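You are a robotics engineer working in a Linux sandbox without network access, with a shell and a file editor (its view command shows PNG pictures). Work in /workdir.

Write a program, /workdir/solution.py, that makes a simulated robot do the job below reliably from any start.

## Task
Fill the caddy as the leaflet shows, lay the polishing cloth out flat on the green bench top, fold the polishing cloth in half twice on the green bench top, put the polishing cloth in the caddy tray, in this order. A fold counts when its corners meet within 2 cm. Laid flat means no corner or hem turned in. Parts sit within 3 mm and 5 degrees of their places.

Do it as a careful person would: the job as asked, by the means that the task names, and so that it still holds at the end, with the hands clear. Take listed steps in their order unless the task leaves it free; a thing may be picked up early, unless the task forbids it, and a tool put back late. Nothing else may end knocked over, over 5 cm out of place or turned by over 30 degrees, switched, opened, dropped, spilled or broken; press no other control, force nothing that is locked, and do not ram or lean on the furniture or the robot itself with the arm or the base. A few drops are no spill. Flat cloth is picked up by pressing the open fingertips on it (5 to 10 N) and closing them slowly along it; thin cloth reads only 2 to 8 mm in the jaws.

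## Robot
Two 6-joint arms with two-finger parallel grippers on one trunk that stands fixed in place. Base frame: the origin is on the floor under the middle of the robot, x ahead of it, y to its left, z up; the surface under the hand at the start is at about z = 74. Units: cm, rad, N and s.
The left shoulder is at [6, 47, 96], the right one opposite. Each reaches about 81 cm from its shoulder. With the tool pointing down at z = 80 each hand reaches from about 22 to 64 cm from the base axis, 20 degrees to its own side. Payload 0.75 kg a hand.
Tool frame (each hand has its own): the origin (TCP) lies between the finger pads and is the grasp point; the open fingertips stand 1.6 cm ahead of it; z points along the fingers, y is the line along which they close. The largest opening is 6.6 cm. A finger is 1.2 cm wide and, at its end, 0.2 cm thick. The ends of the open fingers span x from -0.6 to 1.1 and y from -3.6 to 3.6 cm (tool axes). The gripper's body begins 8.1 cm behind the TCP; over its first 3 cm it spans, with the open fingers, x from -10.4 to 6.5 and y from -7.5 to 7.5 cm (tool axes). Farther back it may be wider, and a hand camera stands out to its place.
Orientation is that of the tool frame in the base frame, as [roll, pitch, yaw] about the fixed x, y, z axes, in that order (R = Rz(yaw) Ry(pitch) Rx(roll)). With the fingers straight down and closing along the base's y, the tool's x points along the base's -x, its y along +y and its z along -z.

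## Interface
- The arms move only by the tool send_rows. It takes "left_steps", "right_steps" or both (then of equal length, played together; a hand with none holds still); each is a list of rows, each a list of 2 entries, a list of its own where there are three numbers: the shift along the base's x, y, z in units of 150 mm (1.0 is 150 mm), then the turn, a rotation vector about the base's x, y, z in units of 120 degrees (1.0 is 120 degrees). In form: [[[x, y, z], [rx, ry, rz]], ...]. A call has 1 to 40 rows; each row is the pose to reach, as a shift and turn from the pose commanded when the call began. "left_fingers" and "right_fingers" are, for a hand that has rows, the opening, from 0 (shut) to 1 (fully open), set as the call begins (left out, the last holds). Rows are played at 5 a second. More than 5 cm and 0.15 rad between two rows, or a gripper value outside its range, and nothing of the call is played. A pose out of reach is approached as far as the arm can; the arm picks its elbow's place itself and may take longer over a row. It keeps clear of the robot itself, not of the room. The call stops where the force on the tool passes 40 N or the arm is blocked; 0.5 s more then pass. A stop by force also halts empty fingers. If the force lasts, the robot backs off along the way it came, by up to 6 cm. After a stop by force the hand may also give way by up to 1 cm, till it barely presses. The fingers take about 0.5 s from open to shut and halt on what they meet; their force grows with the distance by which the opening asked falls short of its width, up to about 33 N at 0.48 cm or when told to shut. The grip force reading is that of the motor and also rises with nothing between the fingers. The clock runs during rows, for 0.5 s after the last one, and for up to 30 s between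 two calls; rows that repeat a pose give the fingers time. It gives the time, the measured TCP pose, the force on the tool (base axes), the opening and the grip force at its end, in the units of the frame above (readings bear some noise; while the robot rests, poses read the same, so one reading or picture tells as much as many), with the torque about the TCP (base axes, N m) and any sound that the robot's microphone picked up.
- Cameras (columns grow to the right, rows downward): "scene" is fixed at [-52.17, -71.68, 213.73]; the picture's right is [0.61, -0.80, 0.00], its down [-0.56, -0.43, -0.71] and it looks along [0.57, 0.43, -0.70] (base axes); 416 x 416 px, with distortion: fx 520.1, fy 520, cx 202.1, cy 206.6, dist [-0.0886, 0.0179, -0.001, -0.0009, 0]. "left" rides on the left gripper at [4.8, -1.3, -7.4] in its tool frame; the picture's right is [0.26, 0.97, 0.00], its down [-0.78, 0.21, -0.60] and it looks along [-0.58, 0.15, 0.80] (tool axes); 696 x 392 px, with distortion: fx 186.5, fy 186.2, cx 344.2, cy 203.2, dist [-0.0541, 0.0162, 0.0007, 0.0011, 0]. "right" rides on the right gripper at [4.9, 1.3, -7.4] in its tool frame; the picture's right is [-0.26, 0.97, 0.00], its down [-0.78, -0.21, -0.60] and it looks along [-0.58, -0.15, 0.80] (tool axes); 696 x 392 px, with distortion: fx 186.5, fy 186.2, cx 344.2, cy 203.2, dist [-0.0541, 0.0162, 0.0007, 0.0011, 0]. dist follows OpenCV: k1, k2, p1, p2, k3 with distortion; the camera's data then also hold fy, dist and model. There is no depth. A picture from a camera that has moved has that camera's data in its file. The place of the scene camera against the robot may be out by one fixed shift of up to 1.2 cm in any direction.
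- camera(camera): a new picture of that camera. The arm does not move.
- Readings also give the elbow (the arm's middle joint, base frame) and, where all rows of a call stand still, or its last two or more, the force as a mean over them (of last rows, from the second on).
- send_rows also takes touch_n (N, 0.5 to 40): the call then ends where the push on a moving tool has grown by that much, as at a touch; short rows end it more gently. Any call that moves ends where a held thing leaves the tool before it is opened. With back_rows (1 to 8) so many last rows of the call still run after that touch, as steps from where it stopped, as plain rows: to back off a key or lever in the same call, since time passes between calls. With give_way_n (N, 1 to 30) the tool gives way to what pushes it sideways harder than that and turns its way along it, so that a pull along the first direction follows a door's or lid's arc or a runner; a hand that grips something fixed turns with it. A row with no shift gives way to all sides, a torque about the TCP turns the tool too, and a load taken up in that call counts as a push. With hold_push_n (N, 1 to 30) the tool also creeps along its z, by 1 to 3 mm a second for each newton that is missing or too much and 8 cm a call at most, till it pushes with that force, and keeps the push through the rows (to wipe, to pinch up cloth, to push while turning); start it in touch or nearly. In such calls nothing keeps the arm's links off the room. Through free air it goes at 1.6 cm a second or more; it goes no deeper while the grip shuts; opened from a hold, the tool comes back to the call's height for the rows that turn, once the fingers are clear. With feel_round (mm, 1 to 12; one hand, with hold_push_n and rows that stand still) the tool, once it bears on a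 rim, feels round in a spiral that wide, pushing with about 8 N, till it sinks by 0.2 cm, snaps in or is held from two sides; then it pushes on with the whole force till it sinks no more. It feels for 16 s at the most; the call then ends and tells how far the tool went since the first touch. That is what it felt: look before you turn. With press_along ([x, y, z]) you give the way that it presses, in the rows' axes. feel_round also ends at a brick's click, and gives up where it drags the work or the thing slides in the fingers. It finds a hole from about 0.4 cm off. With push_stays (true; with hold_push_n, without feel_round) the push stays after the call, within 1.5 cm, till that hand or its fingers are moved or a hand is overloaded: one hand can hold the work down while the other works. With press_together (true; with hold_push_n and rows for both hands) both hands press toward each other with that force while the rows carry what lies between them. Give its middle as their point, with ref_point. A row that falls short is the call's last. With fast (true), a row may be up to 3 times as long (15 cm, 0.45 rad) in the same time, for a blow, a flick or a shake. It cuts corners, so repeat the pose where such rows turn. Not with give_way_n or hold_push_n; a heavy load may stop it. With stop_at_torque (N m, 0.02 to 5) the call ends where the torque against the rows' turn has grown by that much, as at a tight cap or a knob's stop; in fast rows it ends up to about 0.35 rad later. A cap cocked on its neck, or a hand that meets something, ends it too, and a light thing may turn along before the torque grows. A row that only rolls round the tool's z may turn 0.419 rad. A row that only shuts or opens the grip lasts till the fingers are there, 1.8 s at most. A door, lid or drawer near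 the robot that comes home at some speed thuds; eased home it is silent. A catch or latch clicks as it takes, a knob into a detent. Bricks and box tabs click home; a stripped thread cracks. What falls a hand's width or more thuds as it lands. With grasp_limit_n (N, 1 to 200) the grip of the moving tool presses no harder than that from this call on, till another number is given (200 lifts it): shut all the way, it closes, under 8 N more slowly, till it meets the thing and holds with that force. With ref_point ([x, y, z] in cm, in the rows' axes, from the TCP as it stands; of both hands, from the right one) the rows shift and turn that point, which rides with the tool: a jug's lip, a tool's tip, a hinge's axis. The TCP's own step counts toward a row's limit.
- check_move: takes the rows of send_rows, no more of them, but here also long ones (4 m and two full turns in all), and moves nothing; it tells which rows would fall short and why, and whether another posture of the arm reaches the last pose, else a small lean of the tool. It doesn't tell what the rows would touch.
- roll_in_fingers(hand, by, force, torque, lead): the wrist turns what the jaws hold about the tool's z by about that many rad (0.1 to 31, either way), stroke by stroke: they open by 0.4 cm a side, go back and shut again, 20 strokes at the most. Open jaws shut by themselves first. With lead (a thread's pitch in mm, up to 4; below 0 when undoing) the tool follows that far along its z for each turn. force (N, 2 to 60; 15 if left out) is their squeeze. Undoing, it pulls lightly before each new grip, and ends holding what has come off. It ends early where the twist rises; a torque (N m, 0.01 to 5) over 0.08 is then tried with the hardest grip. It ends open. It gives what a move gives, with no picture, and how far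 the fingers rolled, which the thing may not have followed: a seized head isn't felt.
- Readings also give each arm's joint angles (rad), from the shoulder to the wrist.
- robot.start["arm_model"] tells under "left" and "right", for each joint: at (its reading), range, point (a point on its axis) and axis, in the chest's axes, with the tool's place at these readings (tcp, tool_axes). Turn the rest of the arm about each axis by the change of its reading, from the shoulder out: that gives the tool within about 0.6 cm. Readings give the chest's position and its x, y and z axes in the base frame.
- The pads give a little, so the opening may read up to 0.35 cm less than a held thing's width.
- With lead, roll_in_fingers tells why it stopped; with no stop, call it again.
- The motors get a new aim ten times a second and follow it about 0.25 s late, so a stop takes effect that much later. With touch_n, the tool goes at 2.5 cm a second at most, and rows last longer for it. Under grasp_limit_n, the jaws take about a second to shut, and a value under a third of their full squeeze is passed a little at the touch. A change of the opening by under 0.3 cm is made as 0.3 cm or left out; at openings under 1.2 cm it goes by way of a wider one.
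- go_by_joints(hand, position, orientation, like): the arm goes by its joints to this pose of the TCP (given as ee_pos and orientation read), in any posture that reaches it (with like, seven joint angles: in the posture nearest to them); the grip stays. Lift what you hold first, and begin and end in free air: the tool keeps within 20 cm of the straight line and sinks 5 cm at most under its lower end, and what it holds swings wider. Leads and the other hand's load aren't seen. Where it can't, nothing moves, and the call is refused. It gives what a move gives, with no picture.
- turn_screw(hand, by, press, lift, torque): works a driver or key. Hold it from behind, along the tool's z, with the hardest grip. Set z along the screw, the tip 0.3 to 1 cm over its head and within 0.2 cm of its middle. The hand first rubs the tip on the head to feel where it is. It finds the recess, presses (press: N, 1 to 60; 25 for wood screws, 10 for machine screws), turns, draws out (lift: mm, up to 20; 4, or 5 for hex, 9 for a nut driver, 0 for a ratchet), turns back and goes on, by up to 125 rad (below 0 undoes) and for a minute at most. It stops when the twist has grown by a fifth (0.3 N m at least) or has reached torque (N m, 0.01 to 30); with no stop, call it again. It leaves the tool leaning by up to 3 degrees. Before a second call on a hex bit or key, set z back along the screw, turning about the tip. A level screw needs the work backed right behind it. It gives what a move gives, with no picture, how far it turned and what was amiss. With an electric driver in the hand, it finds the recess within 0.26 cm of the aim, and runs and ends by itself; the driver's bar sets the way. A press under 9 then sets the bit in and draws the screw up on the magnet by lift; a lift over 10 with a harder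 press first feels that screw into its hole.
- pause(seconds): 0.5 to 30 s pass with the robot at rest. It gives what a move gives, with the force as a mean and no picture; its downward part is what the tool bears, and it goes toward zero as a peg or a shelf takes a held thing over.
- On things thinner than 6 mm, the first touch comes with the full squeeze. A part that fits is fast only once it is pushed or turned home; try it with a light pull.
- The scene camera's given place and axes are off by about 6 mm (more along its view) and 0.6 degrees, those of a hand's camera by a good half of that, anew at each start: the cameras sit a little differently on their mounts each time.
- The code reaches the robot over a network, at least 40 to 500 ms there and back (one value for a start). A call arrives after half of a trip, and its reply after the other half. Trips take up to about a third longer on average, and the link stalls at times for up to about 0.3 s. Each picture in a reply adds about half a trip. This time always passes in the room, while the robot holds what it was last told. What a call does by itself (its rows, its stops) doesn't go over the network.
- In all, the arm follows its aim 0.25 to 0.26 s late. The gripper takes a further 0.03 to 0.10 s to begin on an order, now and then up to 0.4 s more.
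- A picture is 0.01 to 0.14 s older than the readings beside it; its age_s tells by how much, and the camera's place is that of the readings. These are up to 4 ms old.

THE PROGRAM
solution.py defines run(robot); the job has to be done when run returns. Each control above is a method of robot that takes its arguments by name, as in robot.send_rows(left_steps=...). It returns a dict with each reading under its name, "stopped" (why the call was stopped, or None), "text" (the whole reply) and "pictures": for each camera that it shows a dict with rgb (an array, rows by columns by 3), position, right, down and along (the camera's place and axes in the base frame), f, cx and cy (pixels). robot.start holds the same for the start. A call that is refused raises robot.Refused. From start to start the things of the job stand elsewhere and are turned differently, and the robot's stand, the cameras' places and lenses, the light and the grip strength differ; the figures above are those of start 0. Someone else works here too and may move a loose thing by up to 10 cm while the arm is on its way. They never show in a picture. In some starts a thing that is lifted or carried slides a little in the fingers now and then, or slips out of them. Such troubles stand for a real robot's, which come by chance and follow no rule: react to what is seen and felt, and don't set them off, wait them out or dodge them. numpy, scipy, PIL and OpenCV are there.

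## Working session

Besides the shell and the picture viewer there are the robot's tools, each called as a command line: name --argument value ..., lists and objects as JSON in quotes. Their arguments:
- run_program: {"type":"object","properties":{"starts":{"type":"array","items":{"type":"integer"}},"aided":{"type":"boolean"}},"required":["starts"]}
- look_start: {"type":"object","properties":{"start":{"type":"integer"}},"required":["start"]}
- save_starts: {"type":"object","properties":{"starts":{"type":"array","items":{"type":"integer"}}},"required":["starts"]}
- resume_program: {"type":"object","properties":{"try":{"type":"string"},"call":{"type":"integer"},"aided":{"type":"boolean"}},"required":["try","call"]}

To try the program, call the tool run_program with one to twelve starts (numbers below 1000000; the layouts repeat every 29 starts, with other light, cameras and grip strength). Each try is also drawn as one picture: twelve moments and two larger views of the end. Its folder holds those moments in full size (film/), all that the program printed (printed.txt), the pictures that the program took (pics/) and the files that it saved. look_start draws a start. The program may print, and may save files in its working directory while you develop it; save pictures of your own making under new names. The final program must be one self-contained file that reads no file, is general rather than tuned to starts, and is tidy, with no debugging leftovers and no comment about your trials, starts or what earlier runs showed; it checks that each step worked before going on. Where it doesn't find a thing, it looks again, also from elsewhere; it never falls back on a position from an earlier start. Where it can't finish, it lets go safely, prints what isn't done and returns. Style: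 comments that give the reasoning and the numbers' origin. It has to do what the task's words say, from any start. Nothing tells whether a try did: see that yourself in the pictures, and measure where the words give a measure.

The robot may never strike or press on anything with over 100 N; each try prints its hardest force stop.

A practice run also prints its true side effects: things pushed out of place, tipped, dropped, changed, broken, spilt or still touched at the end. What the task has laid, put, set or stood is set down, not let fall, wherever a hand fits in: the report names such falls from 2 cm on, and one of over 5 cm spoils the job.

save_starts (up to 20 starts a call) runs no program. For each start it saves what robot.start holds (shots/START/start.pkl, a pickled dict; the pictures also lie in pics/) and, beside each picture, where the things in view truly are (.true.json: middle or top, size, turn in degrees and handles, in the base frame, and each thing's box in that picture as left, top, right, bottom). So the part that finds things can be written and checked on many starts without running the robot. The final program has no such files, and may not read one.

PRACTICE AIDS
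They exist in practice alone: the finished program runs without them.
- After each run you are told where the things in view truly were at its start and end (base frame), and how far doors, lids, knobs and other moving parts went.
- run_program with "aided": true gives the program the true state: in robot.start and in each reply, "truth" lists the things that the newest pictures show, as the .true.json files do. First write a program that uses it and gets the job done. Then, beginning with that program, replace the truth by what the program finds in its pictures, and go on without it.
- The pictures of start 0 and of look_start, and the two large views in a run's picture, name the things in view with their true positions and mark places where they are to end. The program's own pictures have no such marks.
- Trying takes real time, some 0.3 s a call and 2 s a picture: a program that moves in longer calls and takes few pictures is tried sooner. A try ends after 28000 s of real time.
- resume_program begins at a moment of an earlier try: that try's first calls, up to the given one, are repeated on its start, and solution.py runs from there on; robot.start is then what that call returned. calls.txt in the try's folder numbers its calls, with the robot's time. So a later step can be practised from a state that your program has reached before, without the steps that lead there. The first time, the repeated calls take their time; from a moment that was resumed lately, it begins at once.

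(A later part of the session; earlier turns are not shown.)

```bash
cd /workdir; cat src/l_fold.py
```

```text
# ---------------------------------------------------------------- folding the cloth

LEAN = 0.45                           # outward, it keeps the hands apart as they hold the strip's end
BESIDE = 3.2                          # how far from the strip's free corners the right hand holds it
DIP = 0.16                            # sets one fingertip a centimetre below the other
NARROWEST = 3.7                       # with narrower jaws at the bench's edge, the hand would touch the robot
SKEW = 16                             # degrees by which the strip points to the right
STEEP = ((0.15, 1.0), (1, 3.0))       # a release that tips a standing end over without dragging it


def has_shape(outline, length, width, slack):
    """Whether the outline is that of the cloth folded to this length and width.

    Layers that lie 2 cm apart make the outline 1 to 2 cm larger; a fold's bulge takes up some.
    """
    corners, gap = outline.quadrangle()
    excess = norm(corners - np.roll(corners, 1, 0)) - [length, width, length, width]
    return gap < 1.3 + slack and excess.min() > -1.3 - slack and np.all(excess < np.add([1.3, 0.9] * 2, slack))


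def shows_cloth(view, points):
    """The share of the points in sight where the view shows the cloth."""
    pixels = view.project(points, spread=3.0)
    free = sample(view.free, pixels) > 0.99
    return (free & (sample(yellow(view).astype(np.float32), pixels) > 0.5)).sum() / max(free.sum(), 1)


class Folding(Spreading):
    """Folds the spread cloth twice and lays it in the tray."""

    def __init__(self, work):
        super().__init__(work)
        self.tries = 0                # of the step at hand

    def run(self):
        """Take the steps in turn. Each needs the cloth in shape; where it isn't, it is spread anew."""
        steps = [(self.fold_once, None), (self.fold_again, (SIDE, SIDE / 2)), (self.put_in_tray, (SIDE / 2, SIDE / 2))]
        outline = self.look("heap")
        for start in range(4):
            outline = self.spread(outline, anew=start > 0)
            say("FLAT", self.rig.robot.n, self.rig.robot.t)
            stage, self.tries = 0, 0
            # What a fresh start hasn't made better is held to a looser measure.
            while self.tries < 3 and (has_shape(outline, *steps[stage][1], 0.2 * start) if stage else self.lies_flat(outline)):
                try:
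                    last = steps[stage][0].__name__  # say(
                    steps[stage][0](outline)
                    stage, self.tries = stage + 1, 0
                except Trouble as trouble:
                    say("TROUBLE", last, trouble); last = "trouble"
                    self.tries += 1
                    self.let_go()
                    if stage == 2:
                        self.clear_tray()
                if stage == len(steps):
                    return
                outline = self.look(last)
        raise Trouble("the cloth didn't keep its shape as it was folded")

    def sighted(self, pinch, outline, ends):
        """The pinch, moved to where the hand's own camera shows its side of the cloth to be."""
        if not np.isfinite(self.rate(pinch)):
            raise Trouble(f"the {pinch.arm.name} hand can't reach the cloth's side")
        view = self.hover(pinch, 8)
        shifts, fits = zip(*(outline.shift_in(view, end, 13.0) for end in ends))
        aside = outline.shift_in(view, pinch.tip, 6.0)[0] @ pinch.inward
        say("  sighted", pinch.arm.name, self.rig.robot.n, shifts[0][:2], shifts[1][:2], aside, fits, pinch.spot, np.degrees(pinch.tilt))
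        if fits[1] < 0.5 or norm(shifts[1]) > 2:
            raise Trouble("the cloth is not where it was")
        line = unit(ends[1] - ends[0])
        return pinch.moved(pinch.tip + line * (np.mean(shifts, axis=0) @ line) + pinch.inward * aside)

    def take_sides(self, outline, pinches):
        """Make a pinch on the left and on the right side at once, so that neither drags the cloth."""
        corners = outline.quadrangle()[0]
        pinches = [self.sighted(pinches[i], outline, corners[[i, 3 - i]]) for i in (1, 0)][::-1]
        empty = pinches
        for bias in BIASES:
            if self.pinch_up(*empty, bias=bias):
                return pinches
            empty = [pinch for pinch in pinches if not self.holds(pinch.arm, PLEAT)]
            for pinch in empty:
                self.rig.jaws(pinch.arm, pinch.opening)
        raise Trouble("the cloth's sides couldn't be pinched up")

    def fold_once(self, outline):
        """Fold to a strip along x, with the fold on the left.

        Lifted by the middles of two hems, the halves hang side by side and are drawn out on each other.
        """
        corners = outline.quadrangle()[0]
        middles = [far + unit(near - far) * SIDE / 2 for near, far in (corners[[0, 3]], corners[[1, 2]])]
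        line = unit(middles[1] - middles[0])
        left, right = self.take_sides(outline, [
            Pinch(arm, middle, line * arm.side, middle + line * arm.side * 1.4, heading(line), WIDE)
            for arm, middle in zip(self.rig.arms, middles)])
        # It is laid askew, so that its free near corners come to the bench's edge and its fold doesn't.
        line, way = toward(-SKEW), toward(-90 - SKEW)
        ends = [[self.scene.front + 5.1, -1.0, BENCH_Z] + way * WIDE / 2 + line * (1.4 + along)
                for along in (0, norm(right.spot - left.spot) + 0.3)]
        self.lay([glide(end, way, (SIDE - WIDE) / 2, 3) + [end + 0.9 * UP] for end in ends], [heading(line)] * 2)
        self.release({arm: -3 * way for arm in self.rig.arms})
        self.near = (ends[0] + ends[1]) / 2 + 6 * way

    def end_at(self, arm, outline, line, aside):
        """The point of the strip's near end that lies so far aside from the hand's own corner."""
        inward = np.cross(line, UP) * arm.side
        corner = outline.quadrangle()[0][int(arm is self.right)]
        # The corner itself is rounded, so the end is measured a little way from it.
        abreast = outline.points[np.abs((outline.points - corner) @ inward - max(aside, 1.8)) < 0.8]
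        return corner + inward * aside + line * ((abreast - corner) @ line).min()

    def over_edge(self, hem, x):
        """The right hand with its outer fingertip at x, below the bench's top, and its inner one on the strip."""
        # Square to the edge but for 5 degrees, which keep the wrist within its range.
        scoop = Pinch(self.right, hem, AHEAD, np.r_[x + MAX_OPENING / 2, hem[1] + 0.2, 0], -1.48, MAX_OPENING, DIP, 0.1)
        scoop.pose = lifted(scoop.pose, 0.2 - MAX_OPENING * DIP)
        return scoop

    def draw_hems(self, scoop, stroke):
        """Bear on the strip, draw it along by the stroke, and raise the outer fingertip over the bench's edge."""
        arm = self.right
        self.touch_down([scoop])
        self.press([scoop], 1, 3)
        say("  down", tipz(scoop), true_cloth(self))
        # The outer fingertip ends on the bench's front, and the hand swings outward for the rest.
        inner = tips_of(arm.pose)[0] + arm.width / 2
        opening = max(inner - stroke - self.scene.front, NARROWEST)
        swing = max(tips_of(arm.pose)[0] - self.scene.front - opening / 2 + V["extra"], 0)
        self.press([scoop], opening / MAX_OPENING, 4, slide=swing / 3, dips=[-swing / 30])
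        for _ in range(3):
            say("   drawing", stroke, opening, swing, tipz(scoop), arm.grip, true_cloth(self))
            if arm.width < opening + 0.35:
                break
            self.press([scoop], opening / MAX_OPENING, 3, slide=0.25)
        self.rig.look(arm)  # say(
        # Pressed on the bench's front, the fingertip would catch there. So it backs off as it rises:
        # by what the arm has given way, and a little more.
        spot = at_height(tips_of(arm.pose), BENCH_Z + V["rise"]) - V["back"] * AHEAD
        upright = rot_of(np.cross(UP, scoop.across) * 0.11) @ scoop.pose[1]
        self.lines({arm: [on_tips(spot, upright)]}, 4, hold=2, opening={arm: max(arm.width, opening)})
        say("  risen", tipz(scoop), true_cloth(self)); self.rig.look(arm)

    def draw_back(self, outline, line, distance):
        """Draw the strip away from the bench's edge, with a fingertip that bears on its far part."""
        spot = outline.middle + 7 * line
        drag = Pinch(self.right, spot, -line, spot - 2 * line, heading(line) + np.pi / 2, PINCH, 0.1)
        self.hover(drag, 4)
        self.touch_down([drag])
        self.press([drag], 1, 3)
        self.press([drag], 1, 4, slide=distance + 0.4)                 # the arm gives way by 0.4 cm
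        self.lines({self.right: [lifted(self.right.pose, 5)]}, 8)
        say("  drawn back", distance, true_cloth(self))

    def take_corners(self, outline, line):
        """Scoop up both layers beside their corners, at the bench's edge.

        On the bench, a fingertip rides over the lower hem and a pinch takes the top layer alone.
        But a fingertip that bears on the strip draws both layers along. So the inner one draws their
        hems against the outer one, which stands before the bench and then rises from under them.
        """
        arm, seen = self.right, self.end_at(self.right, outline, line, BESIDE)
        hem = seen
        for _ in range(5):
            view = self.hover(self.over_edge(hem, self.scene.front - 0.7), 5.5)
            self.see_front([view])
            shift, fit = outline.shift_in(view, seen, 4.5, hem - seen)
            hem, front = seen + shift, self.scene.front
            say("  end", self.rig.robot.n, hem[:2], fit, front, true_cloth(self))
            if fit < 0.5 or not -0.7 < hem[0] - front < MAX_OPENING - 1.5:
                raise Trouble("the strip's end is not at the bench's edge")
            x = min(front - 0.7, hem[0] - 0.4)
            # The last stroke goes on well beyond the finger, as the lower hem may lie back a little.
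            if hem[0] - front < 0.9:
                self.draw_hems(self.over_edge(hem, x), hem[0] - front + V["more"])
                break
            self.draw_hems(self.over_edge(hem, x), hem[0] - front - 0.2)
            hem = np.r_[max(hem[0] - 2.3, front + 0.2), hem[1:]]
        # The hand rises a little as it shuts, or its inner fingertip would draw the top layer into a pleat.
        # Once the hems stand upright, the outer finger stays put, or it would curl them over.
        pose = arm.goal
        for opening, back, rise in V["steps"]:
            self.lines({arm: [(pose[0] + [-back, 0, rise], pose[1])]}, 4, hold=1, opening={arm: opening})
            say("   rising", tips_of(arm.pose), arm.width, true_cloth(self)); self.rig.look(arm)
        self.rig.shut(arm)
        say("  shut", tips_of(arm.pose), arm.width, self.rig.robot.t, true_cloth(self)); self.rig.look(arm)
        # Lowered and drawn aside, the end lies straight again and the left hand has room.
        self.rig.move(arm, (pose[0] + [0.3, -0.5, 1.1], pose[1]), speed=6, hold=1)
        say("  down", arm.width, true_cloth(self)); self.rig.look(arm)
        # Two layers read 0.24 cm and one 0.17 cm, with the hem. As grips differ, later tries ask for less.
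        if not self.holds(arm, 0.205 - 0.025 * self.tries):
            raise Trouble("the strip's corners couldn't be scooped up")

    def take_fold(self, outline, line, shift):
        """The left hand scoops up the near end of the strip's fold, whose bulge keeps it off the bench."""
        seen = self.end_at(self.left, outline, line, 0.8)
        end = seen + shift
        scoop = Pinch(self.left, end, AHEAD, end + AHEAD * (WIDE / 2 - 0.65), np.pi / 2, WIDE, 0.17, LEAN)
        view = self.hover(scoop)
        self.see_front([view])
        shift, fit = outline.shift_in(view, seen - np.cross(UP, line), 4.0, shift)
        end = seen + shift
        say("  fold end", self.rig.robot.n, shift[:2], fit, end)
        if fit < 0.5 or end[0] < self.scene.front - 0.7:
            raise Trouble("the left hand can't reach the strip's end")
        # Its outer fingertip has to stand on the bench, if need be on the cloth: beside it, it would catch.
        scoop = scoop.moved(end + AHEAD * max(self.scene.front + 1.1 - end[0], 0))
        self.touch_down([scoop])
        self.press([scoop], 1, 5)
        # Between the steps the hand sinks, which keeps its outer fingertip down.
        for opening in (3.5, 2.5, 1.5):
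            self.press([scoop], opening / WIDE, 2, sink=0.12)
            if self.left.width > opening + 0.45 and self.left.grip > 8:
                raise Trouble("the left hand's fingertip has caught")
        self.press([scoop], 0, 3)
        say("  shut", tipz(scoop), true_cloth(self)); self.rig.look(self.left)
        return scoop.hold

    def within_reach(self, arm, spot):
        """The spot, drawn up to 3 cm toward the shoulder if the fingertips can't get there."""
        for short in np.arange(0, 3.1, 0.5):
            nearer = spot - short * flat(arm.bearing(spot))
            if self.holding(arm, nearer + 0.5 * flat(arm.bearing(spot)), 0.0, LEAN) is not None:
                break
        return nearer

    def fold_again(self, outline):
        """Turn the strip's near end over onto its far one, to a square with that fold toward the robot."""
        corners = outline.quadrangle()[0]
        line = unit(corners[2:].sum(0) - corners[:2].sum(0))
        overhang = self.scene.front - self.end_at(self.right, outline, line, BESIDE)[0]
        if overhang > 0.3:            # a hem that droops would go under the fingertip
            self.draw_back(outline, line, overhang + 0.5)
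            outline = self.look("drawn")
            corners = outline.quadrangle()[0]
            line = unit(corners[2:].sum(0) - corners[:2].sum(0))
        across = np.cross(UP, line)
        self.take_corners(outline, line)
        drawn = min(self.scene.front - 2.4 - corners[1, 0], 0) * AHEAD            # the whole strip has followed
        place = at_height(tips_of(self.right.pose), BENCH_Z)
        holders = {self.right: 0.0}   # how far to the left of the right hand each hand is

        def lead(spots, turn, speed, hold=1, lean=LEAN):
            self.carry({arm: [(self.within_reach(arm, spot + flat(turn + np.pi / 2) * aside), turn + arm.side * np.pi / 2)
                              for spot in spots] for arm, aside in holders.items()}, speed, hold, lean)

        try:
            # With less slack than this, the hands would pull against each other and jump as they open.
            holders = {self.left: (self.take_fold(outline, line, drawn) - place) @ across - 0.8, **holders}
            lead([place + 2 * line + 6 * UP], heading(line), 7)
            bared = np.array([place + line * x + across * y for x in (0, 0.5, 1) for y in np.arange(1, 6, 0.5)])
            share = shows_cloth(self.rig.look(self.right), bared)
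            say("  lifted", self.rig.robot.n, self.left.width, self.right.width, "stayed", share, holders[self.left], true_cloth(self))
            if share > 0.5:
                raise Trouble("the lower layer stayed on the bench")
        except Trouble:
            # Laid back, the strip can be taken up again.
            if self.left in holders:
                with suppress(Trouble):
                    lead([place + 0.5 * line + 0.8 * UP], heading(line), 7, lean=(LEAN + 0.1, 0.15))
            else:
                self.release({self.left: -0.3 * AHEAD}, WIDE + 0.5)
            self.release({arm: -line for arm in holders}, 3.0, STEEP)
            raise
        # The far end is out of the left hand's reach, so the strip is drawn nearer first.
        back = place + line * (self.scene.front - 2.6 - place[0])
        lead([back + 3 * line + 8.5 * UP, back + 11.3 * UP], heading(line), 9)
        say("  dragged", true_cloth(self))
        lead([back + 4 * line + 12.5 * UP, back + 9.5 * line + 11.5 * UP], heading(line), 9, 3)
        corner, turn = self.far_end(back + 15 * line, line)
        # Let go, the corners reach 2.3 cm beyond the jaws. Scooped askew, they are 0.7 cm farther aside.
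        end, line, upright = corner + rot_z(turn) @ [-2.3, BESIDE + 0.7, 0], flat(turn), (LEAN, V["lean"])
        lead([end - 7 * line + 8 * UP, end - 2.5 * line + 4 * UP, end - 0.7 * line + 2 * UP, end + 0.9 * UP], turn, 7, 2, upright)
        say("  laid", end, tips_of(self.right.pose), tips_of(self.left.pose), self.left.force, true_cloth(self)); self.rig.look(self.right)
        # The left hand leans far back, so its rear finger tips the end over as it rises.
        self.release({self.left: 1.5 * line}, 2.4, STEEP)
        self.rig.settle(self.right, self.right.goal, 0.2, 2)
        say("  left off", tips_of(self.right.pose), true_cloth(self)); self.rig.look(self.right)
        self.release({self.right: V["way"] * line}, V["open"], V["steep"])
        say("  released", tips_of(self.right.pose), true_cloth(self))
        self.near = corner + [-8, 8, 0]

    def far_end(self, beyond, line):
        """The right corner of the strip's far end, and that end's turn, as the right hand sees them."""
        outline = Outline([self.rig.look(self.right)], self.scene)
        points = outline.points[~outline.hidden & ((outline.points - beyond) @ line > 0)]
        if len(points) < 40:
            raise Trouble("the strip's far end was not seen")
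        left, right = (at_height(points[(points @ flat(heading(line) + way)).argmax()], BENCH_Z) for way in (0.8, -0.8))
        say("  far", self.rig.robot.n, left, right, true_cloth(self))
        return right, np.clip(heading(left - right) - np.pi / 2, heading(line) - 0.13, heading(line) + 0.13)

    def see_tray(self):
        """A view from above the tray, which also tells where the caddy stands now."""
        self.work.park(self.right)
        view = self.view_of(self.left, in_caddy(self.scene.caddy, (TRAY_X + 2, 0, 0)), 26)
        origin, rot, count = self.work.caddy_in(view, (8, 5, 3, 2.5), (1.0, 0.03))
        say("  caddy", self.rig.robot.n, count, origin[:2] - self.scene.caddy[:2], heading(rot[:, 0]) - self.scene.caddy[2])
        if count >= 35:
            self.scene.move_caddy(np.r_[origin[:2], heading(rot[:, 0])])
        return view, count

    def put_in_tray(self, outline):
        """Scoop up the square by the middle of its left side, and draw it over the caddy's wall."""
        if self.see_tray()[1] < 15:
            self.work.look_again()
        arm, caddy, corners = self.left, self.scene.caddy, outline.quadrangle()[0]
        line = unit(corners[3] - corners[0])
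        # Nearer to the second fold, the halves lie closer together.
        middle = (corners[0] + corners[3]) / 2 - 1.5 * self.tries * line
        inward = np.cross(line, UP)
        abreast = outline.points[np.abs((outline.points - middle) @ line) < 1.0]
        edge = middle + inward * ((abreast - middle) @ inward).min()
        scoop = Pinch(arm, edge, inward, edge + 1.8 * inward, heading(line), 5.0, 0.25)
        say("  side", self.rate(scoop), scoop.spot, scoop.tilt)
        if not np.isfinite(self.rate(scoop)):
            raise Trouble("the left hand can't reach the folded cloth")
        shift, fit = outline.shift_in(self.hover(scoop), edge, 6)
        if fit < 0.5:
            raise Trouble("the cloth is not where it was")
        scoop = scoop.moved(edge + inward * (shift @ inward))
        self.touch_down([scoop])
        self.press([scoop], 1, 5)
        # Shoved against them first, the outer fingertip gets all the layers, not the upper ones alone.
        self.press([scoop], 1, 4, slide=-1.0)
        self.press([scoop], 0, 4)
        say("  shut", tipz(scoop), true_cloth(self))
        start = at_height(tips_of(arm.pose), BENCH_Z)
        self.carry({arm: [(start + 2.5 * UP, heading(line)), (start + 6 * UP, heading(line))]}, 6, lean=0.2)
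        say("  up", self.rig.robot.n, start, inward, arm.width, true_cloth(self)); self.rig.look(arm)
        # Its right side stays on the bench, then on the wall: hanging free, it would fall open.
        wall = -CADDY_HALF[1]
        way = [start + [0, 1.5, 6]] + [in_caddy(caddy, (TRAY_X + 1, y, z)) for y, z in (
            (wall + 1, 7), (wall + 7, 7), (3, 4.5), (6.3, 2.6), (6.8, 1.8))]
        self.carry({arm: [(spot, caddy[2]) for spot in way]}, 7, lean=0.2)
        say("  drawn", tips_of(arm.pose), true_cloth(self)); self.rig.look(arm)
        self.release({arm: flat(caddy[2] + np.pi / 2)}, 1.8, ((0.5, 0.4), (1, 1.2)))
        say("  in tray", true_cloth(self))
        outline = self.by_tray()
        reach = np.abs((outline.points - in_caddy(self.scene.caddy, (TRAY_X, 0, 0))) @ rot_z(self.scene.caddy[2]))[:, :2].max()
        # Seen from above, the tray's rim is 10.3 cm from its middle.
        if outline.area < 100 or reach > 11.2 or not has_shape(outline, SIDE / 2, SIDE / 2, 0.8):
            raise Trouble("the cloth doesn't lie folded in the tray")
        self.work.park(arm)

    def by_tray(self):
        """The outline of what lies of the cloth in the tray and round it."""
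        view = self.see_tray()[0]
        outline = Outline([view], self.scene, in_tray=True)
        outline.views = [view]; corners, gap = outline.quadrangle(); say("TRAY", self.rig.robot.n, self.rig.robot.t, round(outline.area / SIDE ** 2, 3), norm(corners - np.roll(corners, 1, 0)), round(float(gap), 2), corners[:, :2] - self.scene.caddy[:2], true_cloth(self))
        return outline

    def clear_tray(self):
        """After a mishap: if the cloth lies in the tray or over its wall, lift it back onto the bench."""
        for bias in BIASES:
            outline = self.by_tray()
            if outline.area < 40 or (outline.points[:, 1] - self.scene.caddy[1]).max() < -CADDY_HALF[1] - 0.5:
                return
            cells = (outline.middle + grid(*[np.arange(-12, 12.1, 0.75)] * 2, 0.0)).reshape(-1, 3)
            room = np.minimum(outline.depth(cells), self.scene.caddy_distance(cells + 4 * UP) - 2)
            spot = cells[room.argmax()]
            floor = CADDY_FLOOR * (spot[1] > self.scene.caddy[1] - CADDY_HALF[1])
            pinch = Pinch(self.left, spot, AHEAD, spot, np.pi / 2, 5.0)
            pinch.pose = lifted(pinch.pose, floor + 0.3)
            self.work.go(self.left, lifted(pinch.pose, 8), opening=pinch.opening)
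            if self.pinch_up(pinch, bias=bias):
                self.rig.move(self.left, lifted(pinch.pose, 8), speed=10)
            self.let_go()
        raise Trouble("the cloth couldn't be taken out of the tray again")
V = dict(more=2.0, rise=0.9, back=0.35, lean=0.3, extra=0.3, way=3.5, open=WIDE, steep=STEEP, steps=((3.0, 0, 0.35), (2.2, 0, 0.6), (1.3, 0.35, 0.7)))  # say(
```

```bash
cd /workdir; cat tmp/mock8.py; cat src/dbg.py; cat tmp/x.py
```

```text
from mock import *
import mock, dev
src=open('/workdir/tmp/mock5.py').read(); exec(src[src.index('class M2'):src.index('for cy in map')])
for cy in map(int,[a for a in sys.argv[1:] if a[0]!='-']):
    print('=====',cy); m,w,F=setup(cy); e=F.edge; dev.V['pat']=1
    w.caddy_in=lambda *a:(*caddy_pose(w.scene.caddy),50)
    if ALL: stage('fold1'); m.poly=rect(28.5,60,e,e-31.5); O=F.look('f'); F.fold_once(O)
    y=-2.5; fe=F.far_end; dh=F.draw_hems
    def skew(x,y,deg,l=31.5): u,v=toward(-deg),toward(-90-deg); S=np.array([x,y,74.1]); return np.array([S,S+15.3*v,S+15.3*v+l*u,S+l*u])
    def draw(sc,st): dh(sc,st); m.poly=m.poly-[.9*min(st,2.8),0,0]*np.array(st<1.55 or 1)
    F.draw_hems=draw; F.holds=lambda a: m.w[a.name]<.5 and not(a.pose[0][2]>90)
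    for x,dy,deg,sh in((29.2,0.5,16,1),(29.9,1.2,18,0),(28.5,-1,13,0))[:2+ALL]:
        def far_end(*b):
            m.poly=skew(35,y+dy-1.7,deg,15.5); return fe(*b)
        F.far_end=far_end; dev.shows_cloth=lambda *a:sh
        stage('fold2'); m.poly=skew(x,-1.5+dy,deg); O=F.look('1'); print(has_shape(O,SIDE,SIDE/2,0))
        try: F.fold_again(O)
        except Trouble as t: print('TROUBLE',t); F.let_go()
    rel=F.release
    def release(*a): rel(*a); m.poly=rect(32.5,48,cy+8,cy-8)+[0,0,1]
    F.release=release
    for x,dy in((33,1),(36,-1.5)):
        stage('tray'); m.poly=rect(x,x+15.5,y+dy,y+dy-15.5); O=F.look('2')
        try: F.put_in_tray(O)
        except Trouble as t: print('TROUBLE',t); F.let_go()
    lg=F.let_go
    def let_go(): lg(); m.poly=rect(35,50,e-8,e-20)
    F.let_go=let_go
    for P in(m.poly,rect(33,48,cy-3,cy-19)):
        stage('clear'); m.poly=P; F.clear_tray()
    stage('end')
import pickle, time
RANGE=[[-3.05433,3.05433],[-1.81514,1.22173],[0,0],[0.03491,3.10669],[-3.05433,3.05433],[-1.8326,2.19911],[-3.05433,3.05433]]
MODEL={'left':{'point':[0,[6,47,0]],'range':RANGE},'right':{'point':[0,[6,-47,0]],'range':RANGE}}
class Spy:
    """development only: logs every call"""
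    def __init__(s,robot): s._r=robot; s.start=dict(robot.start); s.start.setdefault('arm_model',MODEL); s.start.setdefault('chest position',[0,0,96]); s.Refused=robot.Refused; s.log=[]; s.last=robot.start; s.t=0; s.n=0
    def __getattr__(s,name):
        f=getattr(s._r,name)
        def call(**k):
            r=f(**k); s.last=r; s.t=r.get('time_s',s.t)
            d={a:b for a,b in r.items() if a!='pictures'}; d.update(call=name,args=k,n=len(s.log)+1)
            if name=='camera': d['pic']={a:b for a,b in r['pictures'][k['camera']].items() if a!='rgb'}
            s.log.append(d); s.n=len(s.log); return r
        return call
    def truth(s,name):
        for d in s.log[::-1]+[s.start]:
            for t in d.get('truth') or []:
                if name in t['name']: return t
    def save(s): pickle.dump(s.log,open('log.pkl','wb'))
LOG=open('log.txt','w')
def _f(x): return np.round(x,2).tolist() if isinstance(x,(np.ndarray,float,np.floating)) else [_f(y) for y in x] if isinstance(x,(list,tuple)) else x
def say(*a):
    print(*[_f(x) for x in a],file=LOG,flush=True)
def run(robot):
    spy=Spy(robot)
    try: main(spy)
    except Exception:
        import traceback; say(traceback.format_exc()); print('EXC',traceback.format_exc()[-200:])
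    finally: spy.save()
KEY=dict(oil='oil',wax='wax',lube='lubricant',gloss='gloss',string='cleaner')
def true_of(f,b):
    """estimated middle less the true one, both in the caddy's frame"""
    r=f.rig.robot; t=r.truth(KEY[b.name]); c=r.truth('care caddy')
    if not t or not c: return ''
    o,R=caddy_pose(f.scene.caddy); true=(np.array(t['centre'])-[*c['centre'][:2],74])@rot_z(np.radians(c['yaw']+90))
    return f"err {np.round((b.at(b.height/2)-o)@R-true,2).tolist()} tilt {t['tilt']}/{np.degrees(np.arccos(b.axis[2])):.1f}"

class Abort(Exception): pass
NTROUBLE=[0,3]
def abort_check():
    NTROUBLE[0]+=1
    if NTROUBLE[0]>=NTROUBLE[1]: raise Abort('too many troubles')
def true_corners(f):
    r=f.rig.robot; t=r.truth('polishing'); c=r.truth('care caddy')
    if not t or not c: return None,None
    if 'frame' not in r.__dict__: r.frame=(f.scene.caddy.copy(),np.array([*c['centre'][:2],74]),rot_z(np.radians(c['yaw']+90)))
    return in_caddy(r.frame[0],(np.array(t['own_corners'])-r.frame[1])@r.frame[2]),t
def true_cloth(f):
    C,t=true_corners(f)
    return '' if C is None else f"T{(C-[0,0,74]).round(1).tolist()} open {t['lies_open']} top {t['top_z']}".replace(', ',',')
def true_tip(f,p):
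    C,t=true_corners(f)
    if C is None: return ''
    i=norm((C-p)[:,:2]).argmin(); return f"c{i} {(p-C[i])[:2].round(1).tolist()}"
def dump(f,O,tag):
    """top view of a survey"""
    half,sc=25,6; m=np.array([45,f.edge-17]); n=2*half*sc; a=half-np.arange(n)/sc
    cells=grid(m[0]+a,m[1]+a,74.1); im=np.zeros((n,n,3),np.float32)
    for v in O.views[::-1]:
        u=v.project(cells); k=sample(v.free,u)>.99; im[k]=sample(v.rgb,u)[k]
    px=lambda p:(int((m[1]+half-p[1])*sc),int((m[0]+half-p[0])*sc))
    for p,h in zip(O.points[::3],O.hidden[::3]): cv2.circle(im,px(p),0,(255,0,0) if h else (0,0,255))
    for d,t,i,_ in O.corners()[:5]: cv2.putText(im,f'{d:.1f}',px(t-1.5*i),0,.4,(0,0,0))
    C=true_corners(f)[0]
    for k,c in enumerate([] if C is None else C): cv2.circle(im,px(c),3+k,(255,0,255) if c[2]<74.4 else (255,255,255))
    cv2.putText(im,f'{START} {f.rig.robot.n} {tag}',(2,12),0,.45,(255,255,255))
    cv2.imwrite(f'top_{f.rig.robot.n:04d}.png',np.clip(im,0,255).astype(np.uint8)[...,::-1])
import os
START=int(os.getcwd().split('start')[-1].split('_')[0]) if 'start' in os.getcwd() else 0
def true_near(f,arm):
    C,t=true_corners(f)
    if C is None: return ''
    p,R=arm.pose; i=norm(C-p).argmin(); return f"c{i} in tool {((C[i]-p)@R).round(1).tolist()}"
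def tipz(p):
    a=p.arm; P,R=a.pose; s=-np.sign(R[:,1]@p.across); t=min((P+R@[x,s*a.width/2,TIP] for x in(-.6,1.1)),key=lambda t:t[2])
    return [float((t-p.tip)@p.inward),float(t[2]-74),a.width,float(a.force[2])]
import os
START=int(os.getcwd().split('start')[-1].split('_')[0]) if 'start' in os.getcwd() else 0
D=np.radians
def quick(robot):
    """calibration only"""
    w=Workplace(robot); place=w.find_caddy(); w.scene=Scene(w.rig.arms,place); c=Calibration(w.rig.arms,place)
    w.calibrate(w.left,c); w.park(w.left); w.calibrate(w.right,c); w.scene.front=24.8
    pickle.dump(([(a.offsets,a.mount) for a in w.rig.arms],w.scene.caddy,None,None,24.8),open('cal.pkl','wb'))
    return w
def corners(w,tag=''):
    r=w.rig.robot; t=r.truth('polishing'); c=r.truth('care caddy')['centre']
    C=in_caddy(w.scene.caddy,np.array(t['own_corners'])-[c[0],c[1],74]); say('  T',tag,r.n,round(r.t),C.round(1).tolist(),t['lies_open'],t['top_z']); return C,t
Z=[[[0,0,0],[0,0,0]]]
```

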